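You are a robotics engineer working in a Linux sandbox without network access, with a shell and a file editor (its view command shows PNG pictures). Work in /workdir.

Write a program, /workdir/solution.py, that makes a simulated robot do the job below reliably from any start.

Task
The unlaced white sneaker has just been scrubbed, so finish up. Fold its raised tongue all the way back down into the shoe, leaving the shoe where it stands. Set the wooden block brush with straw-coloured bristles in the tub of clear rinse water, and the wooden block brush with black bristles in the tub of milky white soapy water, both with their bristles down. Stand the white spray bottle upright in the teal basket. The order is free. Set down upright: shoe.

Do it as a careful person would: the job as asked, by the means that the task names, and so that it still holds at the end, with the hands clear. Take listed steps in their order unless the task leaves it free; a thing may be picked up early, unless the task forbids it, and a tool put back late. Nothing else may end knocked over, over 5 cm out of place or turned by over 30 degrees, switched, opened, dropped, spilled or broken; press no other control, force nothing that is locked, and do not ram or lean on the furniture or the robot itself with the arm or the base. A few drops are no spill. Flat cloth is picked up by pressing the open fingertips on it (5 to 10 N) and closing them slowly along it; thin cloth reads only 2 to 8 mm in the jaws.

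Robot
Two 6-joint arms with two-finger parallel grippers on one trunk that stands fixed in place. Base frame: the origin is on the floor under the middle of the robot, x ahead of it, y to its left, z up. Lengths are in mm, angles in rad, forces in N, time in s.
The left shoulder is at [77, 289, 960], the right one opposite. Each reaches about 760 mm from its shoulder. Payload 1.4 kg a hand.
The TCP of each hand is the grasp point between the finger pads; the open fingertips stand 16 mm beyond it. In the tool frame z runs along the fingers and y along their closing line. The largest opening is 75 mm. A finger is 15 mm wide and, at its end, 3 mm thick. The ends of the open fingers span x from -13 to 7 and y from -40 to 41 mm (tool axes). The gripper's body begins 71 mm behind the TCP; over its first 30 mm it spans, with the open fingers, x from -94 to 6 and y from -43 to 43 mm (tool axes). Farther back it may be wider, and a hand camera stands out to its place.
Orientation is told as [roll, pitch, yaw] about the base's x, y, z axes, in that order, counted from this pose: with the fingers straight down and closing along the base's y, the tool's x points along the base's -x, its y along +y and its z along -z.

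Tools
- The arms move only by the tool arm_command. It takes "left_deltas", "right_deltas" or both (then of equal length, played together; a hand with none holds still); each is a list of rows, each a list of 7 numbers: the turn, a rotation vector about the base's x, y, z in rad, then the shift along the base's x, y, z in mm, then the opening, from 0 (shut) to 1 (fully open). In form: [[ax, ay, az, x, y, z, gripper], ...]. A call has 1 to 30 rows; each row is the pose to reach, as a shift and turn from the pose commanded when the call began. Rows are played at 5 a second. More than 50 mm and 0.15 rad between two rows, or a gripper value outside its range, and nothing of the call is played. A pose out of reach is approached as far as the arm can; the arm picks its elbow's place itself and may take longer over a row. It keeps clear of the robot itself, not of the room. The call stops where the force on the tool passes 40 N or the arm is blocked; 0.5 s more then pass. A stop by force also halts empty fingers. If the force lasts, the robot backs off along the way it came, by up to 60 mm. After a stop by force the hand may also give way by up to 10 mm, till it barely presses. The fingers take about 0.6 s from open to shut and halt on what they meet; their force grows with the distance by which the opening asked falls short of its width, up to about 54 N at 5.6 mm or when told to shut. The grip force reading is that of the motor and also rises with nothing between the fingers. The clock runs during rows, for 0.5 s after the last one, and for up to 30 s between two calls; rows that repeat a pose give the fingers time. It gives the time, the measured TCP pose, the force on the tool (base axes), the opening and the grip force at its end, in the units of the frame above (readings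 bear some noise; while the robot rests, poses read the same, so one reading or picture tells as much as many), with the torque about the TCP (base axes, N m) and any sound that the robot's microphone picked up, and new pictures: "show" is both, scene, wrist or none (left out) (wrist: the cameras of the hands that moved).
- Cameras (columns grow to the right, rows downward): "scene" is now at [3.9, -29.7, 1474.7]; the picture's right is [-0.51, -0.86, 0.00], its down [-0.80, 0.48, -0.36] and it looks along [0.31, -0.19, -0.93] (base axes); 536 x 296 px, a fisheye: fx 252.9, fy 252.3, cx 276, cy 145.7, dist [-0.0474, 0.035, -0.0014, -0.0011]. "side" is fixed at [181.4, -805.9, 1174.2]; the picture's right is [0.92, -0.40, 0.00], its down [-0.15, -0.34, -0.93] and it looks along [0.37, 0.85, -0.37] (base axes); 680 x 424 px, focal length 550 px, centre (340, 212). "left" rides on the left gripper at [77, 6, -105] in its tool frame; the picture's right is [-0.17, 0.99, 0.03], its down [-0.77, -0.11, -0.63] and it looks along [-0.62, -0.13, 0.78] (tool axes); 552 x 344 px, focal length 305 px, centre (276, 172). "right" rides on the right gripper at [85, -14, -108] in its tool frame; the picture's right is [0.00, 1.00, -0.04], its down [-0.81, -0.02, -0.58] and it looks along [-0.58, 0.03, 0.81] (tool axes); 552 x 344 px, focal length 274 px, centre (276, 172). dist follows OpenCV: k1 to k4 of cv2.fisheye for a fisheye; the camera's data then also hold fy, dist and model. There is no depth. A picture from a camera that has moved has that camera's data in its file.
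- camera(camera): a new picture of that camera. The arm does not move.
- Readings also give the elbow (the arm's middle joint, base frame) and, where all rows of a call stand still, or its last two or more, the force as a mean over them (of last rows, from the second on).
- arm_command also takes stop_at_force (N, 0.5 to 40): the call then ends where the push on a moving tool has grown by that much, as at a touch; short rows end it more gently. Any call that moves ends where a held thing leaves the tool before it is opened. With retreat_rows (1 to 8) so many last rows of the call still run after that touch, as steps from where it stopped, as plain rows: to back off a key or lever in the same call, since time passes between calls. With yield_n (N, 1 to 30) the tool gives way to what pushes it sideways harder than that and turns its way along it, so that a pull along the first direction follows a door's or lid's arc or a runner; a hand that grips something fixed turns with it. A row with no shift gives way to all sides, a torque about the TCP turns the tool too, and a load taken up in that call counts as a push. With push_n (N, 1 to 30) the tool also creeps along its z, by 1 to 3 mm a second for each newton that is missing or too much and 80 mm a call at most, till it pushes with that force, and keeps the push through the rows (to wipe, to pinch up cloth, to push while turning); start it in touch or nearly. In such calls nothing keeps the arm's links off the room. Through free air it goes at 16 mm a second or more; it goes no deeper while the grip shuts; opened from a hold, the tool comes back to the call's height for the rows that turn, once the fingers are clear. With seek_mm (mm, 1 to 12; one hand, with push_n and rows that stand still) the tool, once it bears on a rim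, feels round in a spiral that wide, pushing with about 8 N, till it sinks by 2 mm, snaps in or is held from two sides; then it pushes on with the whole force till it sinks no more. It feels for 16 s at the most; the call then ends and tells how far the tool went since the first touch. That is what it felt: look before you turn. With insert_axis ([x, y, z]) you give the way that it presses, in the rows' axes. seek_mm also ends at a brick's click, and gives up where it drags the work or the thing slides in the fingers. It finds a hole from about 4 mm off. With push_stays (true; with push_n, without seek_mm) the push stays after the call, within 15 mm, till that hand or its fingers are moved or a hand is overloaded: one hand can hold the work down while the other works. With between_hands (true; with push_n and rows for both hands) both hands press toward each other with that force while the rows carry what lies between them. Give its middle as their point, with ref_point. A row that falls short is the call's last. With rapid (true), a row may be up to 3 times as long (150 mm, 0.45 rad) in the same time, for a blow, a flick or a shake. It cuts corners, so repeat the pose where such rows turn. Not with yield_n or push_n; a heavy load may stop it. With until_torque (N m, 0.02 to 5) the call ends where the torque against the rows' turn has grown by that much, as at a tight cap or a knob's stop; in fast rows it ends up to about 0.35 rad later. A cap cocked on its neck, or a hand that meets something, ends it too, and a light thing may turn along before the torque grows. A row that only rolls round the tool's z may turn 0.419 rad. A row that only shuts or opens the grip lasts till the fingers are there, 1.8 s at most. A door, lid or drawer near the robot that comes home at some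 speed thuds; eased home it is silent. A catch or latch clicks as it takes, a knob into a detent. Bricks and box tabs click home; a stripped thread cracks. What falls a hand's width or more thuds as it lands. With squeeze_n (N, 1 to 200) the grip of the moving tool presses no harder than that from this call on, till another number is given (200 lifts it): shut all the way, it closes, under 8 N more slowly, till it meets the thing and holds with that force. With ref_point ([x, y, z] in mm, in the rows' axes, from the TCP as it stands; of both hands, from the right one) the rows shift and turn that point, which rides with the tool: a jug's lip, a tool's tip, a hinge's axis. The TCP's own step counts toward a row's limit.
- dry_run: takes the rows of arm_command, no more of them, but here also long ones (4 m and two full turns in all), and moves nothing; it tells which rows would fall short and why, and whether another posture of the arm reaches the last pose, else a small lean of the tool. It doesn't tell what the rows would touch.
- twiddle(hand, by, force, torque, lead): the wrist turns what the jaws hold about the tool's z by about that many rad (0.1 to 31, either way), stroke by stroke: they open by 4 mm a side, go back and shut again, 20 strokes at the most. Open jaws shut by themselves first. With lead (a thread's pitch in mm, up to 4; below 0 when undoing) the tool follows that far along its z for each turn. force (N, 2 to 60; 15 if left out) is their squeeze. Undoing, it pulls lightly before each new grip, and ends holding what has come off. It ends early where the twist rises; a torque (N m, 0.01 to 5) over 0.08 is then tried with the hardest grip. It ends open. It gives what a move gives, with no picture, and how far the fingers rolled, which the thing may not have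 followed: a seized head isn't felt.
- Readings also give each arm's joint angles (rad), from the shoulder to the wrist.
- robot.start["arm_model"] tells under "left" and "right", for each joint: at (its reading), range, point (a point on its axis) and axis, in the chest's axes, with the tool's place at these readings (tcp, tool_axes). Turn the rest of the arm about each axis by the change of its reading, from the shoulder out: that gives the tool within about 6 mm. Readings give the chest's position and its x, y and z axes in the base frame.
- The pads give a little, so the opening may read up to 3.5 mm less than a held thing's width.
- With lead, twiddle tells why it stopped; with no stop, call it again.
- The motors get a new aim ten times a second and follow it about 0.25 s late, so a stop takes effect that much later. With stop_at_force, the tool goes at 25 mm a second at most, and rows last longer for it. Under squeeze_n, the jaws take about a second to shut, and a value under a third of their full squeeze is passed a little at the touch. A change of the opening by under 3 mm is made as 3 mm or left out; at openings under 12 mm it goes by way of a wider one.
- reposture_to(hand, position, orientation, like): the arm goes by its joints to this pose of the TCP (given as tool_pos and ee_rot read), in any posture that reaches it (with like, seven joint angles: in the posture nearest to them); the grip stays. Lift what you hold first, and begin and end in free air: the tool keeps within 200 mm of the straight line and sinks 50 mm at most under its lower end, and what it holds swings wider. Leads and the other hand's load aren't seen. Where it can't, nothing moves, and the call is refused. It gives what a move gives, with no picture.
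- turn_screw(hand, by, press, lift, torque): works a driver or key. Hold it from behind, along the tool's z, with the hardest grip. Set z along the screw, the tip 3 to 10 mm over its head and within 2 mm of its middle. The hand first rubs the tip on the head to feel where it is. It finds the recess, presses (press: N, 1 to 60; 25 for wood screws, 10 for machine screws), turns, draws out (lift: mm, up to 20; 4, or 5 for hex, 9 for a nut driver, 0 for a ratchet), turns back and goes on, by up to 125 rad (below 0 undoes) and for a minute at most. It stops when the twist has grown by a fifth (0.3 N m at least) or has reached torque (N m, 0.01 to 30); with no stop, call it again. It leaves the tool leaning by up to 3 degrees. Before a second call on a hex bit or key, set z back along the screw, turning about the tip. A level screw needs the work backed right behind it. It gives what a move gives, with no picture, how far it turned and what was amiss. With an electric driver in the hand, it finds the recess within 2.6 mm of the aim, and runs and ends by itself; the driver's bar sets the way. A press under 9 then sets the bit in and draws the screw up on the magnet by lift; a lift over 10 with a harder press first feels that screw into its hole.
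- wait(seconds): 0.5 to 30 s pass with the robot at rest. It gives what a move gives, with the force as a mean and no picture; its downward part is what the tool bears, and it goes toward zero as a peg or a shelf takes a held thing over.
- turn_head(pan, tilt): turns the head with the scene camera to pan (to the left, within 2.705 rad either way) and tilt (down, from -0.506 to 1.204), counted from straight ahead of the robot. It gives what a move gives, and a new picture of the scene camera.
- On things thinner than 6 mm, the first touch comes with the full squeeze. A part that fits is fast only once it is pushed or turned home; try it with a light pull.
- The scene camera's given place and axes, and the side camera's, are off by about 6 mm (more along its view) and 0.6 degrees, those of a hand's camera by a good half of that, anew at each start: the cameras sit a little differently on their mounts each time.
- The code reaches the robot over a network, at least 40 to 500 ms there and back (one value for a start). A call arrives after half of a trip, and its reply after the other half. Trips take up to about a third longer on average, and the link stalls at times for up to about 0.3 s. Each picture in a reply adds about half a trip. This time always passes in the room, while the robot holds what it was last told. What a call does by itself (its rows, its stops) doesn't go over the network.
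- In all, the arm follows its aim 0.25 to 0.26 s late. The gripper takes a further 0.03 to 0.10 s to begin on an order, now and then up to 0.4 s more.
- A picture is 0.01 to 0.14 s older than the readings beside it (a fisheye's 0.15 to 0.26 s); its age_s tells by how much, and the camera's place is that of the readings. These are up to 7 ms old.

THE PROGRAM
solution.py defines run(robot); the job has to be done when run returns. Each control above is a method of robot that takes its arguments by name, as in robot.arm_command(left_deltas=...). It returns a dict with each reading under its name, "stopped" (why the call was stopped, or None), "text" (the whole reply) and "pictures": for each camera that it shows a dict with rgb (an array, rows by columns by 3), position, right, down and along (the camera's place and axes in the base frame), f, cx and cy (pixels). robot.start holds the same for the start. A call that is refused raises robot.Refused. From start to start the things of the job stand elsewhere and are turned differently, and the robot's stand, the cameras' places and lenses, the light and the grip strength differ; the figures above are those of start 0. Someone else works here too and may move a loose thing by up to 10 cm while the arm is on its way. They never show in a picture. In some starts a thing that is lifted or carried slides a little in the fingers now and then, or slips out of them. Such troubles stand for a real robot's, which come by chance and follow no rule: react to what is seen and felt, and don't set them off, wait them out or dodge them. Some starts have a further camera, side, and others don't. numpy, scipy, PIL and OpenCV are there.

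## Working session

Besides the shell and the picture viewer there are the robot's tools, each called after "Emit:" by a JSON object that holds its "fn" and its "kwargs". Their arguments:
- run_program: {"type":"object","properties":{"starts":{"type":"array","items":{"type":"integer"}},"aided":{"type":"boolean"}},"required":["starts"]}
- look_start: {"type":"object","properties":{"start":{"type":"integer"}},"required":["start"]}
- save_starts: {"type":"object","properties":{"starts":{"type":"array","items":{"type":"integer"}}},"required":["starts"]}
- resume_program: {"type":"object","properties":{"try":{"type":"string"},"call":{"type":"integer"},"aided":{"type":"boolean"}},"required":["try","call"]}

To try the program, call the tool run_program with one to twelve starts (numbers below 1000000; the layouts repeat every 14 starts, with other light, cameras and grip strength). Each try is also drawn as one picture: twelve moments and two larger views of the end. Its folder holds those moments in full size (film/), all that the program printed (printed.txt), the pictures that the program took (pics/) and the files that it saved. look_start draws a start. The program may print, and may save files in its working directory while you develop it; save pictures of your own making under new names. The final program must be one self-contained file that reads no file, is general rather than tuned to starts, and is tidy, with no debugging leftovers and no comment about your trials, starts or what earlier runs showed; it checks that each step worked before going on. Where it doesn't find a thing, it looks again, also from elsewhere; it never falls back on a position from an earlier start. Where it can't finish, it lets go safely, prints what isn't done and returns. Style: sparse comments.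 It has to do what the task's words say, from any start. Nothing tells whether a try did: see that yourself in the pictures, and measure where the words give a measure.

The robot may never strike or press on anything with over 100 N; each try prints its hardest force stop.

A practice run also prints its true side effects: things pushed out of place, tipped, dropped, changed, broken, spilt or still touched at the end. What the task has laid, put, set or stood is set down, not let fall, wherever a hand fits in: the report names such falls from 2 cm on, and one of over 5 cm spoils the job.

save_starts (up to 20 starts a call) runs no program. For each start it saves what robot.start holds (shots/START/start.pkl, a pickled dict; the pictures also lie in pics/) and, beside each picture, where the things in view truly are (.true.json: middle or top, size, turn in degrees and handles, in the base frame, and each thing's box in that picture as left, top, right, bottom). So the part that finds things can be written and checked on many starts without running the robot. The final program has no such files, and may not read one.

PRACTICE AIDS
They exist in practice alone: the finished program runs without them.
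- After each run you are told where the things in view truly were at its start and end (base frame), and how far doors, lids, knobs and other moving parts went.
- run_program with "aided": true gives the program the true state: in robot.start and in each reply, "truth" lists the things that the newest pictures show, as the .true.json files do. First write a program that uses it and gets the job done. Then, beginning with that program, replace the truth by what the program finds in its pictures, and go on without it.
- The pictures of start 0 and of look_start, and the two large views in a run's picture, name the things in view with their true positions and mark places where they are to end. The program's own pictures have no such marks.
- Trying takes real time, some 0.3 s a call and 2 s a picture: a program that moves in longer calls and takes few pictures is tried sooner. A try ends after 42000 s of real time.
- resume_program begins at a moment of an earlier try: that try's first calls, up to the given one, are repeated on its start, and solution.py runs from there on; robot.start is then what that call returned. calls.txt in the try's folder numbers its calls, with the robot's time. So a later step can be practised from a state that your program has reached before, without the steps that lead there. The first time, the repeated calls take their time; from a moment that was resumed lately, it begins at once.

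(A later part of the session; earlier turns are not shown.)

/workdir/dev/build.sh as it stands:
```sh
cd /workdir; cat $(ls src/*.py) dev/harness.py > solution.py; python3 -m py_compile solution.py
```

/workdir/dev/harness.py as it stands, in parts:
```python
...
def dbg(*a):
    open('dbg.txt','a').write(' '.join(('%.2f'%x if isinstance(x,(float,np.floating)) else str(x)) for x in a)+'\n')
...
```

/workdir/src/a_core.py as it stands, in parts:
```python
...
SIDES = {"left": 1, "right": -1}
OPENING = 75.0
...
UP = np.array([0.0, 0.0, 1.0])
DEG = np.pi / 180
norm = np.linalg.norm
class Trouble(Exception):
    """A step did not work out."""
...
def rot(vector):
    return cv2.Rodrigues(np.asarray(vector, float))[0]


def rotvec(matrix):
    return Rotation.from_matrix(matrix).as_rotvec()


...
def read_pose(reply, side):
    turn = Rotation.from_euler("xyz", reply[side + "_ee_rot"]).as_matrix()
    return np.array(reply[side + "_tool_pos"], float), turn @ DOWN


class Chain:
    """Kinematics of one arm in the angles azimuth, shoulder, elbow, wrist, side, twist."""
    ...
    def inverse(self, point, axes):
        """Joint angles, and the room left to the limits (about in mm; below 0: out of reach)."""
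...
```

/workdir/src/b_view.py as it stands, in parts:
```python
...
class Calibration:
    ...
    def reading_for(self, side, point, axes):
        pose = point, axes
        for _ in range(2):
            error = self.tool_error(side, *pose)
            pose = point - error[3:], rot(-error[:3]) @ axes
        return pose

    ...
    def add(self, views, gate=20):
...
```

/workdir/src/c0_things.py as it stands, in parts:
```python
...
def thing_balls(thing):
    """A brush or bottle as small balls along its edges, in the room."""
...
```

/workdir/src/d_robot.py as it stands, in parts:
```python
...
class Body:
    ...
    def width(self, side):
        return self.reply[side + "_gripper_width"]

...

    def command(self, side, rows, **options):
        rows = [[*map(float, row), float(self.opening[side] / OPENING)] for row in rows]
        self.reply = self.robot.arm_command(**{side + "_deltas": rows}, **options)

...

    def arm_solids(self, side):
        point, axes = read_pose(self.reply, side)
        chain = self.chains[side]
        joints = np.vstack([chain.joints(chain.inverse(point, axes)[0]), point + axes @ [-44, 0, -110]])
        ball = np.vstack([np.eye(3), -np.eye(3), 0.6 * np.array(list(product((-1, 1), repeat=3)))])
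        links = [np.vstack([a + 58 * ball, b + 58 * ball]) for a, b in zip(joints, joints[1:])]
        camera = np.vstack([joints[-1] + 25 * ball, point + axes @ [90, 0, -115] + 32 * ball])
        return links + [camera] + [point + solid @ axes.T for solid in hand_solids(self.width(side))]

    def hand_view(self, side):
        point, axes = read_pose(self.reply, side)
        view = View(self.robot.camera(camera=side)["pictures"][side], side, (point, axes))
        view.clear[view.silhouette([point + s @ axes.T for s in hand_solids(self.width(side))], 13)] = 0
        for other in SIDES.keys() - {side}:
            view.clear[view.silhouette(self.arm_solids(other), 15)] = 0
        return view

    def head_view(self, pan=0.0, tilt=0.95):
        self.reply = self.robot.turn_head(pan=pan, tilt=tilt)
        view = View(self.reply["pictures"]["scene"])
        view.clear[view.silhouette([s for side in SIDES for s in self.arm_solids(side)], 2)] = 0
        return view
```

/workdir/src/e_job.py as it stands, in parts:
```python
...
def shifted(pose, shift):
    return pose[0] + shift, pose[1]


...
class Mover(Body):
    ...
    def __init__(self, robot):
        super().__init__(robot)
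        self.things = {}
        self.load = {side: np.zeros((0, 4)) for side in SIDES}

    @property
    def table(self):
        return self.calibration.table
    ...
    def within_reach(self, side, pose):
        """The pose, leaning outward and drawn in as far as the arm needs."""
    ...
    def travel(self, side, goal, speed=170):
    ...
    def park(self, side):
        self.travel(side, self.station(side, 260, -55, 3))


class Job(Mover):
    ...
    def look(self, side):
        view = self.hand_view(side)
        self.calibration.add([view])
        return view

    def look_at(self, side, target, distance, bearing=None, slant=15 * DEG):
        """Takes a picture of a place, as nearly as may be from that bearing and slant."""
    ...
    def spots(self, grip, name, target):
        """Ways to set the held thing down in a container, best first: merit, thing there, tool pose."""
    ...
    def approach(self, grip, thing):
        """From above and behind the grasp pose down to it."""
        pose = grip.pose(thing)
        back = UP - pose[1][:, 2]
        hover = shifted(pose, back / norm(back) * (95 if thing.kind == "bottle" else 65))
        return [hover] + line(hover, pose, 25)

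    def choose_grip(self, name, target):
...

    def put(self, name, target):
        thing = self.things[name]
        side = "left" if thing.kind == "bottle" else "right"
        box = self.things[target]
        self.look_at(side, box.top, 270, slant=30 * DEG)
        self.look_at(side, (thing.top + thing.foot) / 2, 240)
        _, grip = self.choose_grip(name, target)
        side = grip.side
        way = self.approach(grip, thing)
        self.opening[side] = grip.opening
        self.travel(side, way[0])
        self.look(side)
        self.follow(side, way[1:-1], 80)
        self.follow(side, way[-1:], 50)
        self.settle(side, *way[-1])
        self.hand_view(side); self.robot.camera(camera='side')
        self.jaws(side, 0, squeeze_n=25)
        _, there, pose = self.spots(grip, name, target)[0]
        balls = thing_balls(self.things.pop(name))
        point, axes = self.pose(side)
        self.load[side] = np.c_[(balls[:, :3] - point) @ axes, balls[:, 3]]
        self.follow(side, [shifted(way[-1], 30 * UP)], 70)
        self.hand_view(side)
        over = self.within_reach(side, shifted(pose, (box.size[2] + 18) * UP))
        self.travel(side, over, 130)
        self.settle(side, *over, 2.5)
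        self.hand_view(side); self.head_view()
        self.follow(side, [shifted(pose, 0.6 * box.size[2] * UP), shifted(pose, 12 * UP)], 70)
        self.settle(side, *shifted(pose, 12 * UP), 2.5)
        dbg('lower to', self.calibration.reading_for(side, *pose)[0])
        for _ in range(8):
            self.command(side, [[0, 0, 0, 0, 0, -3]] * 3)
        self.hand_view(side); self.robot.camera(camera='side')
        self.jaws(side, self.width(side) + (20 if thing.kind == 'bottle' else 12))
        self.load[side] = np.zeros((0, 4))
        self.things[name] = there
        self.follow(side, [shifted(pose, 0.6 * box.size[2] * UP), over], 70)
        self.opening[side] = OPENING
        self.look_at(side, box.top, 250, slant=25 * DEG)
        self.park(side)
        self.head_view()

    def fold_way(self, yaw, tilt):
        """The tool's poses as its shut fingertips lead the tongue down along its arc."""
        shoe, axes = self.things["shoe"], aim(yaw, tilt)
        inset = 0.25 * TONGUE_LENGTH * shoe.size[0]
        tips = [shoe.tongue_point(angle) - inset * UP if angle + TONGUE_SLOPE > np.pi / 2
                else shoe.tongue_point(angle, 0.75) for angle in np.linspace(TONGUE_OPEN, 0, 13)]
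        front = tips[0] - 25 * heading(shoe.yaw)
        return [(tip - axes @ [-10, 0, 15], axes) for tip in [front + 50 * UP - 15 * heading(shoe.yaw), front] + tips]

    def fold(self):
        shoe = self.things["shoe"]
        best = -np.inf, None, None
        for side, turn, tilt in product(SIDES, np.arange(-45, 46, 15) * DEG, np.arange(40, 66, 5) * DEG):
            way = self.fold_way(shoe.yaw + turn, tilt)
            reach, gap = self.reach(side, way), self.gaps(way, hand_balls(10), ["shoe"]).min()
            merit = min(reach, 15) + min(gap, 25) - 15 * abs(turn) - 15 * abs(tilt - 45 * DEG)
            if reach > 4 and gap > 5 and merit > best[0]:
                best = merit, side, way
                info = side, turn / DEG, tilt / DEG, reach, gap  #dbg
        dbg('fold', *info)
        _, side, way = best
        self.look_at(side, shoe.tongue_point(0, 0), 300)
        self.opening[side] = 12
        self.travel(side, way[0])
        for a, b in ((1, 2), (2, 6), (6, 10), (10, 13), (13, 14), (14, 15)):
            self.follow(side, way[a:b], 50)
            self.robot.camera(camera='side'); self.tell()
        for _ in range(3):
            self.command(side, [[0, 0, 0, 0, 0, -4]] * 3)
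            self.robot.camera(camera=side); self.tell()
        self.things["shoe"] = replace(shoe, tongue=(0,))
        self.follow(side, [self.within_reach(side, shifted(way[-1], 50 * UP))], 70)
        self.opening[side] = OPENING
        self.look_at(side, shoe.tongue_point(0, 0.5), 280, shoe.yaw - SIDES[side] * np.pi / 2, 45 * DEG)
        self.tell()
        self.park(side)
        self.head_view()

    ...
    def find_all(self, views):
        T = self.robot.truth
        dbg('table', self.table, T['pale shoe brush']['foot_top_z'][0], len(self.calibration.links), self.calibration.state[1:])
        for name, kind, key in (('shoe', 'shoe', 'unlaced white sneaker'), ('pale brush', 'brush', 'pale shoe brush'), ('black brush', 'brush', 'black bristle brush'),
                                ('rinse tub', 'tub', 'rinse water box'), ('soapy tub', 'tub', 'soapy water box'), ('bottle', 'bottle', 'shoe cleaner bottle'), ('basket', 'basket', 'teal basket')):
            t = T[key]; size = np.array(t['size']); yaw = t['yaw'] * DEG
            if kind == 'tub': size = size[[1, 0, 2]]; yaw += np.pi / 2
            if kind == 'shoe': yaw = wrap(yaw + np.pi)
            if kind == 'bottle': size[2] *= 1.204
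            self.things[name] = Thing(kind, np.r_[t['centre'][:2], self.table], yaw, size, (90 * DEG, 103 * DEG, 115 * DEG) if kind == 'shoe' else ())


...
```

View /workdir/dev/m.png

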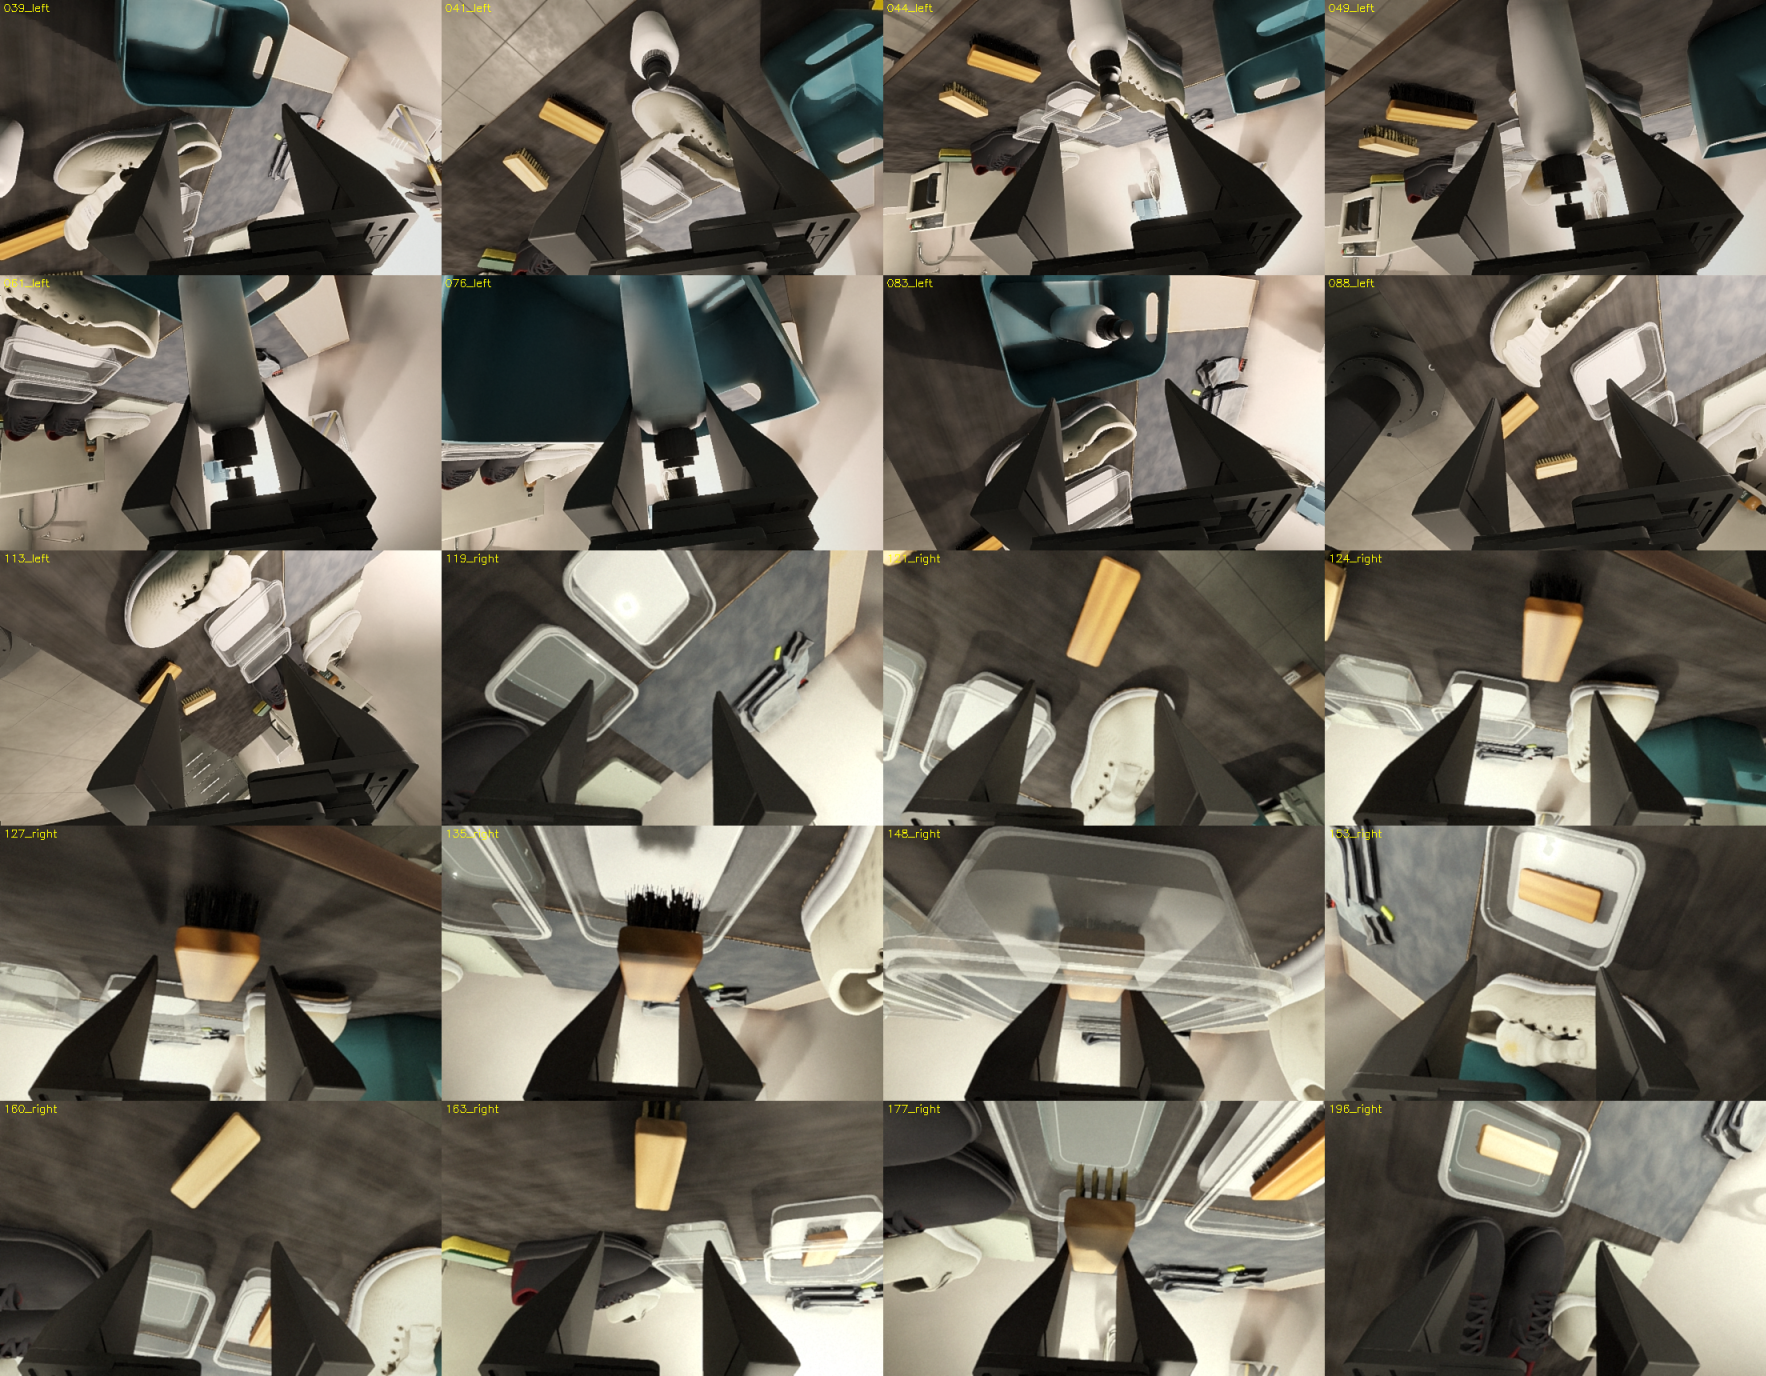

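```bash
cd /workdir/dev && cat > t5.py <<'E'
exec(''.join(open('/workdir/src/'+f).read() for f in['a_core.py']))
import pickle,sys
np.set_printoptions(precision=2,suppress=True,linewidth=200)
L=pickle.load(open(sys.argv[1]+'/log.pkl','rb'))
st=L[0][2]
print(L[1][2]['text']);print(L[1][2].keys())
for h in ['right']:
    ch=Chain(st,h);cp,cR=read_pose(st,h)
    for i,(n,kw,r) in enumerate(L):
        if n=='arm_command' and h+'_deltas' in kw:
            rows=np.array(kw[h+'_deltas'])
            qs=np.array([ch.inverse(cp,cR)[0]]+[ch.inverse(cp+w[3:6],rot(w[:3])@cR)[0] for w in rows])
            cp,cR=cp+rows[-1,3:6],rot(rows[-1,:3])@cR
            p,R=read_pose(r,h);q=ch.inverse(p,R)[0]
            last=qs[-1]-qs[max(0,len(qs)-6)]
            print(i,'err',p-cp,'dq',(q-qs[-1])/DEG,'last',np.round(last/DEG,1))
E
python3 t5.py ../runs/005_start1 | cut -c1-190
```

```text
clock: 1.6
left_tool_pos: [300.2, 142.6, 1022.0]
left_ee_rot: [-0.012, -0.028, 0.0]
left_ft_force: [-1.8, 0.6, -2.1]
left_torque: [-0.01, -0.03, 0.05]
left_gripper_width: 75.0
left_grip_force: 0.0
left_joint angles: [0.508, 0.188, 0.0, 1.447, 1.477, 1.574, 0.506]
left_elbow: [121.1, 266.0, 1219.0]
right_tool_pos: [295.6, -154.5, 1006.1]
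right_ee_rot: [0.009, 0.003, -0.002]
right_ft_force: [0.2, 0.1, -0.2]
right_torque: [0.01, 0.0, 0.02]
right_gripper_width: 75.0
right_grip_force: 0.1
right_joint angles: [0.475, 0.168, 0.0, 1.541, 1.433, 1.562, 0.476]
right_elbow: [117.2, -270.9, 1219.9]
left joints allow a turn about the tool's z of: [2.618, -1.571]
chest position: [0.0, -0.1, 960.0]
chest axes: [[1.0, 0.0, 0.0], [0.0, 1.0, 0.0], [0.0, 0.0, 1.0]]
head pan, tilt: [0.471, 1.201]
dict_keys(['stopped', 'text', 'clock', 'left_tool_pos', 'left_ee_rot', 'left_ft_force', 'left_torque', 'left_gripper_width', 'left_grip_force', 'left_joint angles', 'left_elbow', 'right_tool
3 err [ 0.45 -0.42 -3.7 ] dq [ 0.02 -0.68 -0.16 -0.01 -0.27 -0.18] last [-0.2  2.4  1.9 -1.8  0.2  0.1]
4 err [-0.34 -0.75 -0.1 ] dq [ 0.06 -0.21  0.19 -0.12 -0.34  0.  ] last [-18.2   0.6  -0.4   0.   -0.    6.1]
17 err [ 0.24 -0.76 -0.4 ] dq [-0.42 -0.28  0.15 -0.09  0.21 -0.36] last [13.8  2.4 -2.7  0.1 -0.1  3.5]
19 err [-2.36 -0.83  0.6 ] dq [ 0.04  0.26 -0.18 -0.34  0.13  0.24] last [ 15.2  -3.8   3.9   0.3  -0.1 -15.7]
21 err [-2.57 -0.14  2.9 ] dq [ 0.29  0.64 -0.29 -0.2  -0.45 -0.04] last [ -3.9 -14.7  19.6   0.5   0.3  -2. ]
23 err [ 1.63  1.48 -2.8 ] dq [ 0.16 -0.68  0.44 -0.1   0.1  -0.19] last [-8.9  0.8 -1.5  0.4 -0.5 20.2]
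25 err [ 0.08 -2.58 -2.1 ] dq [-0.52 -0.59  0.39 -0.45  0.24 -0.3 ] last [ 4.1  5.1 -7.1  1.6 -0.2 13.9]
27 err [ 1.59 -2.21 -1.8 ] dq [ 0.19 -0.6   0.22  0.3  -0.2   0.39] last [-8.2  1.  -1.  -1.1  0.1 -9. ]
95 err [ 1.9  -4.49  5.12] dq [-0.35  0.23  0.81 -0.71 -0.44  0.31] last [ 7.7 -6.7  5.1  4.3  2.4 -5.9]
97 err [3.05 0.11 5.15] dq [-0.35  0.65  0.1   0.18  0.33 -0.48] last [ 5.3 -1.1  0.6 -4.4 -4.1 10.4]
99 err [-0.98 -1.37 -4.26] dq [-0.22 -0.75  0.51 -0.7   0.43  0.19] last [  1.7  12.5 -30.4  31.7  -5.6  -7.2]
101 err [-3.67 -0.68  2.62] dq [ 0.24  0.84 -0.57 -0.66 -0.19 -0.24] last [-0.7 -6.4  2.4  5.7  0.4  0.2]
102 err [-3.23 -1.12  2.89] dq [ 0.35  0.88 -1.    0.09 -0.78 -0.42] last [-0.7 -5.2  2.8  1.9  0.7  0.6]
105 err [-2.63 -0.42  2.09] dq [ 0.14  0.7  -0.82  0.15 -0.05 -0.27] last [0. 0. 0. 0. 0. 0.]
106 err [-5.57 -2.73 -9.3 ] dq [ 0.09 -0.99 -0.52  0.33 -0.04 -0.32] last [ 0.1  4.6 -0.1 -4.9 -0.1  0. ]
108 err [-1.72  1.85  2.94] dq [ 0.31  1.17 -1.78  0.79 -0.4  -0.14] last [ -3.4 -17.4  29.9 -13.9   0.5   0.6]
109 err [-0.67  2.54  2.29] dq [ 0.28  0.45 -0.48  0.23 -0.17 -0.14] last [-0.4 -0.2 -1.8  0.7  0.4 -0. ]
112 err [-1.66  0.97  5.58] dq [ 0.11  0.99 -0.66 -0.5   0.08 -0.08] last [ 0.  -3.2 -0.7  3.9 -0.1 -0. ]
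113 err [-1.95  0.11  4.37] dq [ 0.01  0.89 -0.65 -0.58  0.22 -0.09] last [ 0.2 -0.5 -0.   0.9 -0.3 -0.1]
114 err [-0.95  0.71  3.37] dq [ 0.03  0.3   0.3  -0.87  0.24 -0.05] last [ 0.  -0.4  0.1  0.3  0.   0. ]
115 err [0.25 1.41 6.37] dq [ 0.05  0.69  0.04 -0.6   0.2  -0.11] last [ 0.  -0.4  0.1  0.3  0.   0. ]
116 err [-0.65  0.91  6.27] dq [ 0.03  0.93 -0.41 -0.56  0.24 -0.11] last [ 0.  -0.4  0.1  0.3  0.   0. ]
117 err [ 1.65  2.11 10.07] dq [ 0.04  1.16 -0.23 -0.38  0.3  -0.14] last [ 0.  -0.4  0.1  0.3  0.   0. ]
118 err [0.55 1.31 7.47] dq [ 0.01  1.03 -0.46 -0.3   0.32 -0.05] last [ 0.  -0.4  0.1  0.3  0.   0. ]
119 err [0.25 1.91 8.37] dq [ 0.07  1.2  -0.59 -0.35  0.28 -0.11] last [ 0.  -0.4  0.2  0.3  0.   0. ]
120 err [ 1.05  2.21 11.17] dq [ 0.09  1.4  -0.43 -0.57  0.17 -0.2 ] last [ 0.  -0.4  0.2  0.2  0.   0. ]
121 err [ 3.15  2.81 14.07] dq [ 0.06  1.43  0.02 -0.61  0.23 -0.12] last [ 0.  -0.4  0.2  0.2  0.   0. ]
124 err [ 4.65  3.61 14.17] dq [ 0.07  1.53 -0.38  0.22  0.27 -0.1 ] last [0. 0. 0. 0. 0. 0.]
125 err [ -3.5   -0.71 -11.88] dq [ 0.03 -0.67 -1.03  0.81  0.09 -0.04] last [-0.   3.   1.7 -4.7  0.   0. ]
126 err [-0.51 -1.35 -9.22] dq [-0.18 -0.64 -0.6   0.74  0.35 -0.23] last [ 2.2  3.1 -3.3 -1.3 -1.8 15.3]
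128 err [ 1.73 -3.21 -1.21] dq [ 0.15 -0.58  0.36  0.38 -0.38  0.27] last [-9.9  5.8 -3.4 -4.8  2.4 -7.9]
130 err [ 0.68 -1.96  4.39] dq [-0.28  0.45  0.16 -0.19  0.14 -0.46] last [ 8.8 -5.9  3.8  4.5 -2.4  6.2]
132 err [-0.19  0.41 -3.28] dq [ 0.29 -0.4  -0.09  0.29 -0.52  0.31] last [ -2.7   0.9  -3.3  -3.7   5.7 -13.5]
134 err [-1.62 -1.92 -4.08] dq [-0.43 -0.68  0.4  -0.68  0.65  0.3 ] last [  2.1   6.8 -16.9  18.8  -7.  -11.4]
136 err [-2.29  1.76  1.96] dq [ 0.2   0.56 -0.08 -0.93  0.25 -0.35] last [-0.7 -7.8  1.5  6.9 -0.2  1.1]
137 err [-2.56  0.4   2.52] dq [ 0.21  0.78 -0.86  0.16 -0.23 -0.44] last [-1.1 -5.   1.9  2.8  0.6  1.1]
140 err [-2.76 -0.2   1.52] dq [ 0.2   0.58 -0.82  0.22 -0.4  -0.43] last [0. 0. 0. 0. 0. 0.]
141 err [-5.63 -1.74 -7.6 ] dq [ 0.2  -0.93 -0.55  0.43 -0.58 -0.15] last [-0.   4.8  0.5 -5.6  0.6  0.1]
143 err [-1.04  0.61  5.43] dq [ 0.18  0.55  0.18 -0.83 -0.46 -0.14] last [ -2.5 -13.6  20.3  -4.6   5.4   8.4]
144 err [-1.55  1.66 -1.14] dq [ 0.19 -0.17  0.25 -0.53 -0.22 -0.58] last [ 0.   0.4 -3.6  2.8 -0.5  0.4]
145 err [-2.96  1.91 -8.31] dq [ 0.17 -0.93  0.36 -0.45  0.03 -0.44] last [-0.   0.8 -0.2 -0.2 -0.2  0.4]
146 err [ -3.97   1.56 -12.58] dq [ 0.09 -1.08 -0.22  0.05  0.33 -0.15] last [ 0.   0.7 -0.  -0.1 -0.3 -0.1]
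147 err [ -6.69   1.21 -16.55] dq [ 0.08 -1.05 -0.95  0.18  0.45  0.04] last [ 0.1  0.2  0.6 -0.5 -0.3 -0.3]
150 err [-0.38  2.02  7.25] dq [ 0.09  0.99 -0.32 -0.55  0.43  0.21] last [ 0.  -3.1 -0.7  4.  -0.  -0. ]
151 err [-0.97  1.04  4.15] dq [ 0.12  0.7  -0.42 -0.37 -0.02  0.08] last [-0.  -2.7  0.8  0.   0.  -0.2]
152 err [-0.07  1.06  3.15] dq [ 0.11  0.35  0.04 -0.39 -0.06 -0.01] last [-0.   0.4 -0.1 -0.   0.5  0.1]
153 err [0.03 1.06 6.25] dq [ 0.11  0.69  0.07 -0.77 -0.06 -0.01] last [ 0.  -0.4  0.   0.3  0.   0. ]
154 err [-0.97  0.96  5.55] dq [ 0.11  0.65  0.12 -1.06 -0.06 -0.02] last [ 0.  -0.4  0.   0.3  0.   0. ]
155 err [-1.17  0.86  5.35] dq [ 0.11  0.71 -0.06 -0.94 -0.05 -0.01] last [ 0.  -0.4  0.1  0.3  0.   0. ]
156 err [-0.97  1.06  5.25] dq [ 0.12  0.63  0.08 -1.01 -0.06 -0.02] last [ 0.  -0.4  0.1  0.3  0.   0. ]
157 err [-1.37  0.86  5.35] dq [ 0.11  0.81 -0.26 -0.84 -0.05 -0.01] last [ 0.  -0.4  0.1  0.3  0.   0. ]
158 err [-0.77  0.96  6.05] dq [ 0.09  0.84 -0.21 -0.81  0.05  0.05] last [ 0.  -0.4  0.1  0.3  0.   0. ]
159 err [0.43 1.36 8.65] dq [ 0.14  1.06 -0.16 -0.79 -0.07 -0.03] last [ 0.  -0.4  0.1  0.3  0.   0. ]
160 err [ 2.73  1.66 11.35] dq [ 0.12  1.19 -0.01 -0.56 -0.01 -0.02] last [ 0.  -0.4  0.1  0.3  0.   0. ]
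163 err [ 4.33  1.66 11.75] dq [ 0.1   1.26 -0.29  0.17  0.    0.  ] last [0. 0. 0. 0. 0. 0.]
164 err [ -3.98   0.81 -13.62] dq [ 0.13 -1.24 -0.23  0.29 -0.03 -0.04] last [-0.   3.3  1.3 -4.6  0.   0. ]
165 err [-0.52  1.94 -8.98] dq [ 0.36 -0.88 -0.06  0.32 -0.59  0.22] last [ -3.2   3.2  -2.6  -2.6   5.2 -13.3]
167 err [ 3.72 -0.89 -1.25] dq [ 0.35 -0.65  0.43  0.15  0.18 -0.39] last [-8.1  8.2 -4.5 -7.6 -3.5 11.9]
```

```bash
cd /workdir && python3 - <<'E'
import pickle,glob
seen=set()
for f in glob.glob('runs/00[34]*/log.pkl'):
    for e in pickle.load(open(f,'rb')):
        r=e[-1]
        for l in r['text'].split('\n'):
            if not l.startswith(('left_','right_','chest','head','clock')) and 'joints allow' not in l:
                k=l[:25]
                if k not in seen: seen.add(k);print(l[:400])
E
cat runs/005_start1/printed.txt | tail; python3 -c "
import pickle
L=pickle.load(open('/workdir/runs/005_start1/log.pkl','rb'))
for t in L[-1][2]['truth']: print(t)
" | cut -c1-330
```

```text
right hand out of reach, approached as far as the arm can: row 6 (row 6: joint 4 at its end (1 is at the shoulder); short by 19.0 mm and 0.07 rad)
taken
left hand out of reach, approached as far as the arm can: row 6 (row 6: joint 4 at its end (1 is at the shoulder); short by 9.0 mm and 0.035 rad)
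{'name': 'sneaker tongue', 'centre': [613.0, 54.0, 778.0], 'handles': [[643.0, 62.0, 800.0]], 'moves': 'turns', 'axis': [0.27, -0.96, 0.0], 'pivot': [556.0, 39.0, 752.0], 'now': -0.0, 'shut_open': [0.0, 115.0]}
{'name': 'pale shoe brush', 'centre': [670.0, -236.0, 706.0], 'size': [89.0, 29.0, 31.0], 'yaw': -179.0, 'tilt': 0, 'foot_top_z': [690.0, 721.0]}
{'name': 'rinse box', 'top': [666.0, -242.0, 690.0], 'size': [56.0, 87.0], 'yaw': -90.0}
{'name': 'black bristle brush', 'centre': [648.0, -103.0, 708.0], 'size': [94.0, 34.0, 32.0], 'yaw': -178.0, 'tilt': 5, 'foot_top_z': [690.0, 725.0]}
{'name': 'suds box', 'top': [651.0, -104.0, 690.0], 'size': [68.0, 98.0], 'yaw': -88.0}
{'name': 'shoe cleaner bottle', 'centre': [654.0, 248.0, 755.0], 'size': [46.0, 46.0, 130.0], 'yaw': 4.0, 'tilt': 0, 'foot_top_z': [690.0, 820.0]}
{'name': 'basket', 'top': [651.0, 247.0, 690.0], 'size': [174.0, 105.0], 'yaw': 180.0}
```

```bash
cd /workdir && python3 - <<'E'
import pickle
L=pickle.load(open('/workdir/runs/005_start1/log.pkl','rb'))
last={}
for i,(n,kw,r) in enumerate(L):
    for t in r.get('truth') or []:
        if t['name'] in('black bristle brush','pale shoe brush','shoe cleaner bottle','soapy water box','rinse water box'):
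            s=str([t[k] for k in('centre','size','yaw','tilt','foot_top_z')])
            if last.get(t['name'])!=s: print(i,t['name'],s);last[t['name']]=s
E
python3 - <<'E'
import re
p='/workdir/src/d_robot.py';s=open(p).read()
a=s.index('    def command(');b=s.index('    def arm_solids')
s=s[:a]+'''    def command(self, side, poses, **options):
        """Sends poses, given as readings; tells whether nothing stopped the arm."""
        point, axes = self.commanded[side]
        rows = [[*map(float, np.r_[rotvec(b @ axes.T), a - point, self.opening[side] / OPENING])] for a, b in poses]
        self.reply = self.robot.arm_command(**{side + "_deltas": rows}, **options)
        cut_short = self.reply["stopped"] or "out of reach" in self.reply["text"]
        self.commanded[side] = read_pose(self.reply, side) if cut_short else poses[-1]
        return not self.reply["stopped"]

    def follow(self, side, poses, speed=170, **options):
        """Goes through the poses at an even pace (mm/s); tells whether nothing stopped the arm."""
        poses = [self.commanded[side]] + [self.calibration.reading_for(side, *p) for p in poses]
        legs = [(b[0] - a[0], rotvec(b[1] @ a[1].T)) for a, b in zip(poses, poses[1:])]
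        marks = np.r_[0, np.cumsum([max(norm(shift), 280 * norm(turn), 1e-6) for shift, turn in legs])]
        count = int(np.ceil(marks[-1] * 5 / speed))
        steps = np.r_[0.4, np.ones(count - 1), 0.45, 0.15, 0]
        path = []
        for place in np.interp(np.cumsum(steps) / count * marks[-1], marks, np.arange(len(marks))):
            leg = min(int(place), len(legs) - 1)
            (point, axes), (shift, turn) = poses[leg], legs[leg]
            path.append((point + shift * (place - leg), rot(turn * (place - leg)) @ axes))
        return all(self.command(side, path[first:first + 30], **options) for first in range(0, len(path), 30))

    def settle(self, side, point, axes, within=2.0):
        """Takes out what the soft joints have left of a move, sideways."""
        for _ in range(2):
            miss = (point - self.pose(side)[0]) * [1, 1, 0]
            if norm(miss) > within:
                self.command(side, [shifted(self.commanded[side], 0.8 * miss)] * 2)

    def jaws(self, side, opening, **options):
        self.opening[side] = np.clip(opening, 0, OPENING)
        self.command(side, [self.commanded[side]] * 3, **options)

'''+s[b:]
s=s.replace('''for side in SIDES}

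    def pose(''','''for side in SIDES}
        self.commanded = {side: read_pose(self.reply, side) for side in SIDES}

    def pose(''')
open(p,'w').write(s)
p='/workdir/src/e_job.py';s=open(p).read()
a=s.index('    def put(');b=s.index('    def fold_way')
s=s[:a]+'''    def put(self, name, target):
        thing = self.things[name]
        side = "left" if thing.kind == "bottle" else "right"
        box = self.things[target]
        self.look_at(side, box.top, 290, slant=30 * DEG)
        self.look_at(side, (thing.top + thing.foot) / 2, 260)
        self.find_all([])
        for attempt in range(3):
            thing = self.things[name]
            _, grip = self.choose_grip(name, target)
            if grip.side != side:
                self.park(side)
            side = grip.side
            way = self.approach(grip, thing)
            self.opening[side] = grip.opening
            self.travel(side, way[0])
            self.look(side)
            self.find_all([])
            if norm(self.things[name].foot - thing.foot) > 4:
                dbg('MOVED at hover', name, self.things[name].foot - thing.foot)
                continue
            self.follow(side, way[1:-1] + [shifted(way[-1], -3 * UP)], 60)
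            self.settle(side, *way[-1])
            self.hand_view(side)
            self.find_all([])
            if norm(self.things[name].foot - thing.foot) > 4:
                dbg('MOVED at grasp', name, self.things[name].foot - thing.foot)
                self.follow(side, way[::-1], 60)
                continue
            break
        self.jaws(side, 0, squeeze_n=25)
        _, there, pose = self.spots(grip, name, target)[0]
        box = self.things[target]
        balls = thing_balls(self.things.pop(name))
        point, axes = self.pose(side)
        self.load[side] = np.c_[(balls[:, :3] - point) @ axes, balls[:, 3]]
        try:
            if not self.follow(side, [shifted(way[-1], 35 * UP)], 70):
                raise Trouble(self.reply["stopped"])
            self.hand_view(side)
            over = self.within_reach(side, shifted(pose, (box.size[2] + 22) * UP))
            self.travel(side, over, 130)
            self.hand_view(side); self.head_view()
            if not self.follow(side, [shifted(pose, 0.6 * box.size[2] * UP), shifted(pose, 10 * UP)], 70):
                raise Trouble(self.reply["stopped"])
            self.settle(side, *pose)
            dbg('lower to', self.calibration.reading_for(side, *pose)[0])
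            for _ in range(5):
                self.command(side, [shifted(self.commanded[side], -4 * UP)] * 2)
            self.hand_view(side)
            self.jaws(side, self.width(side) + (20 if thing.kind == 'bottle' else 12))
            self.things[name] = there
            self.follow(side, [shifted(pose, 0.6 * box.size[2] * UP), shifted(over, 5 * UP)], 70)
        except Trouble as e:
            dbg('TROUBLE', e)
            self.hand_view(side); self.head_view()
            self.find_all([])
        self.load[side] = np.zeros((0, 4))
        self.opening[side] = OPENING
        self.look_at(side, box.top, 270, slant=25 * DEG)
        self.park(side)
        self.head_view()

'''+s[b:]
a=s.index('        for a, b in ((1, 2)');b=s.index('        self.things["shoe"] = replace')
s=s[:a]+'''        self.follow(side, way[1:], 60)
        for _ in range(3):
            self.command(side, [shifted(self.commanded[side], -4 * UP)] * 2)
'''+s[b:]
s=s.replace("shifted(way[-1], 50 * UP))], 70)","shifted(way[-1], 60 * UP))], 70)")
s=s.replace("(90 * DEG, 103 * DEG, 115 * DEG) if kind == 'shoe' else ())","(T['sneaker tongue']['now'] * DEG,) if kind == 'shoe' else ())")
s=s.replace("        dbg('table',","        if views: dbg('table',")
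open(p,'w').write(s)
E
sh dev/build.sh
```

```text
0 pale shoe brush [[463.0, -235.0, 702.0], [89.0, 29.0, 31.0], 155.0, 0, [686.0, 718.0]]
0 black bristle brush [[448.0, -78.0, 702.0], [94.0, 34.0, 32.0], -168.0, 0, [686.0, 718.0]]
0 shoe cleaner bottle [[429.0, 95.0, 751.0], [46.0, 46.0, 130.0], 10.0, 0, [686.0, 816.0]]
10 soapy water box [[651.0, -104.0, 714.0], [112.0, 161.0, 55.0], -88.0, 0, [686.0, 742.0]]
21 rinse water box [[666.0, -242.0, 714.0], [94.0, 146.0, 55.0], -90.0, 0, [686.0, 741.0]]
40 shoe cleaner bottle [[428.0, 93.0, 751.0], [46.0, 46.0, 130.0], 10.0, 0, [686.0, 816.0]]
41 shoe cleaner bottle [[417.0, 100.0, 766.0], [46.0, 46.0, 130.0], 10.0, 3, [699.0, 832.0]]
43 shoe cleaner bottle [[648.0, 242.0, 894.0], [46.0, 46.0, 130.0], 4.0, 2, [828.0, 960.0]]
44 shoe cleaner bottle [[644.0, 244.0, 875.0], [46.0, 46.0, 130.0], 3.0, 1, [809.0, 940.0]]
45 shoe cleaner bottle [[644.0, 245.0, 879.0], [46.0, 46.0, 130.0], 3.0, 2, [814.0, 945.0]]
46 shoe cleaner bottle [[646.0, 245.0, 888.0], [46.0, 46.0, 130.0], 4.0, 2, [823.0, 954.0]]
50 shoe cleaner bottle [[650.0, 248.0, 781.0], [46.0, 46.0, 130.0], 4.0, 1, [715.0, 846.0]]
51 shoe cleaner bottle [[643.0, 248.0, 758.0], [46.0, 46.0, 130.0], 4.0, 2, [692.0, 823.0]]
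52 shoe cleaner bottle [[649.0, 247.0, 765.0], [46.0, 46.0, 130.0], 4.0, 1, [700.0, 831.0]]
53 shoe cleaner bottle [[649.0, 247.0, 763.0], [46.0, 46.0, 130.0], 4.0, 1, [697.0, 828.0]]
54 shoe cleaner bottle [[650.0, 247.0, 762.0], [46.0, 46.0, 130.0], 4.0, 1, [697.0, 827.0]]
55 shoe cleaner bottle [[649.0, 247.0, 760.0], [46.0, 46.0, 130.0], 4.0, 1, [695.0, 825.0]]
56 shoe cleaner bottle [[650.0, 247.0, 760.0], [46.0, 46.0, 130.0], 4.0, 1, [695.0, 825.0]]
57 shoe cleaner bottle [[651.0, 247.0, 759.0], [46.0, 46.0, 130.0], 4.0, 1, [694.0, 824.0]]
58 shoe cleaner bottle [[651.0, 247.0, 757.0], [46.0, 46.0, 130.0], 4.0, 1, [692.0, 823.0]]
59 shoe cleaner bottle [[652.0, 247.0, 755.0], [46.0, 46.0, 130.0], 4.0, 1, [690.0, 820.0]]
60 shoe cleaner bottle [[653.0, 247.0, 755.0], [46.0, 46.0, 130.0], 4.0, 1, [690.0, 820.0]]
63 shoe cleaner bottle [[654.0, 248.0, 755.0], [46.0, 46.0, 130.0], 4.0, 0, [690.0, 820.0]]
105 black bristle brush [[448.0, -77.0, 702.0], [94.0, 34.0, 32.0], -168.0, 0, [686.0, 719.0]]
106 black bristle brush [[443.0, -81.0, 721.0], [94.0, 34.0, 32.0], -168.0, 2, [703.0, 739.0]]
108 black bristle brush [[647.0, -96.0, 794.0], [94.0, 34.0, 32.0], -177.0, 1, [777.0, 811.0]]
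109 black bristle brush [[644.0, -100.0, 781.0], [94.0, 34.0, 32.0], -178.0, 1, [765.0, 798.0]]
112 black bristle brush [[643.0, -103.0, 725.0], [94.0, 34.0, 32.0], -178.0, 1, [708.0, 742.0]]
113 black bristle brush [[643.0, -103.0, 720.0], [94.0, 34.0, 32.0], -178.0, 1, [703.0, 737.0]]
114 black bristle brush [[645.0, -102.0, 716.0], [94.0, 34.0, 32.0], -178.0, 1, [699.0, 733.0]]
115 black bristle brush [[646.0, -102.0, 716.0], [94.0, 34.0, 32.0], -178.0, 0, [700.0, 732.0]]
116 black bristle brush [[645.0, -102.0, 713.0], [94.0, 34.0, 32.0], -178.0, 0, [697.0, 730.0]]
117 black bristle brush [[647.0, -101.0, 714.0], [94.0, 34.0, 32.0], -178.0, 0, [698.0, 730.0]]
118 black bristle brush [[646.0, -102.0, 708.0], [94.0, 34.0, 32.0], -178.0, 0, [692.0, 725.0]]
119 black bristle brush [[646.0, -102.0, 706.0], [94.0, 34.0, 32.0], -178.0, 0, [690.0, 723.0]]
120 black bristle brush [[647.0, -101.0, 706.0], [94.0, 34.0, 32.0], -178.0, 0, [690.0, 722.0]]
121 black bristle brush [[649.0, -100.0, 706.0], [94.0, 34.0, 32.0], -178.0, 0, [690.0, 723.0]]
124 black bristle brush [[649.0, -100.0, 708.0], [94.0, 34.0, 32.0], -178.0, 6, [690.0, 725.0]]
125 black bristle brush [[648.0, -102.0, 708.0], [94.0, 34.0, 32.0], -178.0, 5, [690.0, 725.0]]
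126 black bristle brush [[648.0, -103.0, 708.0], [94.0, 34.0, 32.0], -178.0, 5, [690.0, 725.0]]
140 pale shoe brush [[465.0, -231.0, 702.0], [89.0, 29.0, 31.0], 156.0, 0, [686.0, 718.0]]
141 pale shoe brush [[462.0, -231.0, 723.0], [89.0, 29.0, 31.0], 157.0, 2, [706.0, 740.0]]
143 pale shoe brush [[669.0, -234.0, 796.0], [89.0, 29.0, 31.0], -179.0, 1, [779.0, 812.0]]
144 pale shoe brush [[664.0, -235.0, 776.0], [89.0, 29.0, 31.0], -179.0, 1, [759.0, 792.0]]
145 pale shoe brush [[663.0, -236.0, 775.0], [89.0, 29.0, 31.0], -178.0, 1, [758.0, 792.0]]
146 pale shoe brush [[663.0, -237.0, 777.0], [89.0, 29.0, 31.0], -178.0, 1, [760.0, 794.0]]
147 pale shoe brush [[661.0, -237.0, 778.0], [89.0, 29.0, 31.0], -178.0, 1, [761.0, 795.0]]
150 pale shoe brush [[672.0, -236.0, 745.0], [89.0, 29.0, 31.0], -178.0, 1, [728.0, 762.0]]
151 pale shoe brush [[665.0, -238.0, 718.0], [89.0, 29.0, 31.0], -179.0, 1, [702.0, 735.0]]
152 pale shoe brush [[666.0, -237.0, 720.0], [89.0, 29.0, 31.0], -179.0, 1, [704.0, 737.0]]
154 pale shoe brush [[665.0, -237.0, 717.0], [89.0, 29.0, 31.0], -179.0, 1, [700.0, 733.0]]
155 pale shoe brush [[665.0, -237.0, 714.0], [89.0, 29.0, 31.0], -179.0, 1, [697.0, 730.0]]
156 pale shoe brush [[665.0, -237.0, 711.0], [89.0, 29.0, 31.0], -179.0, 1, [694.0, 727.0]]
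157 pale shoe brush [[665.0, -237.0, 708.0], [89.0, 29.0, 31.0], -179.0, 1, [691.0, 725.0]]
158 pale shoe brush [[666.0, -237.0, 706.0], [89.0, 29.0, 31.0], -179.0, 1, [690.0, 722.0]]
159 pale shoe brush [[667.0, -237.0, 706.0], [89.0, 29.0, 31.0], -179.0, 0, [690.0, 722.0]]
160 pale shoe brush [[669.0, -236.0, 706.0], [89.0, 29.0, 31.0], -179.0, 0, [690.0, 721.0]]
163 pale shoe brush [[670.0, -236.0, 706.0], [89.0, 29.0, 31.0], -179.0, 0, [690.0, 721.0]]
```

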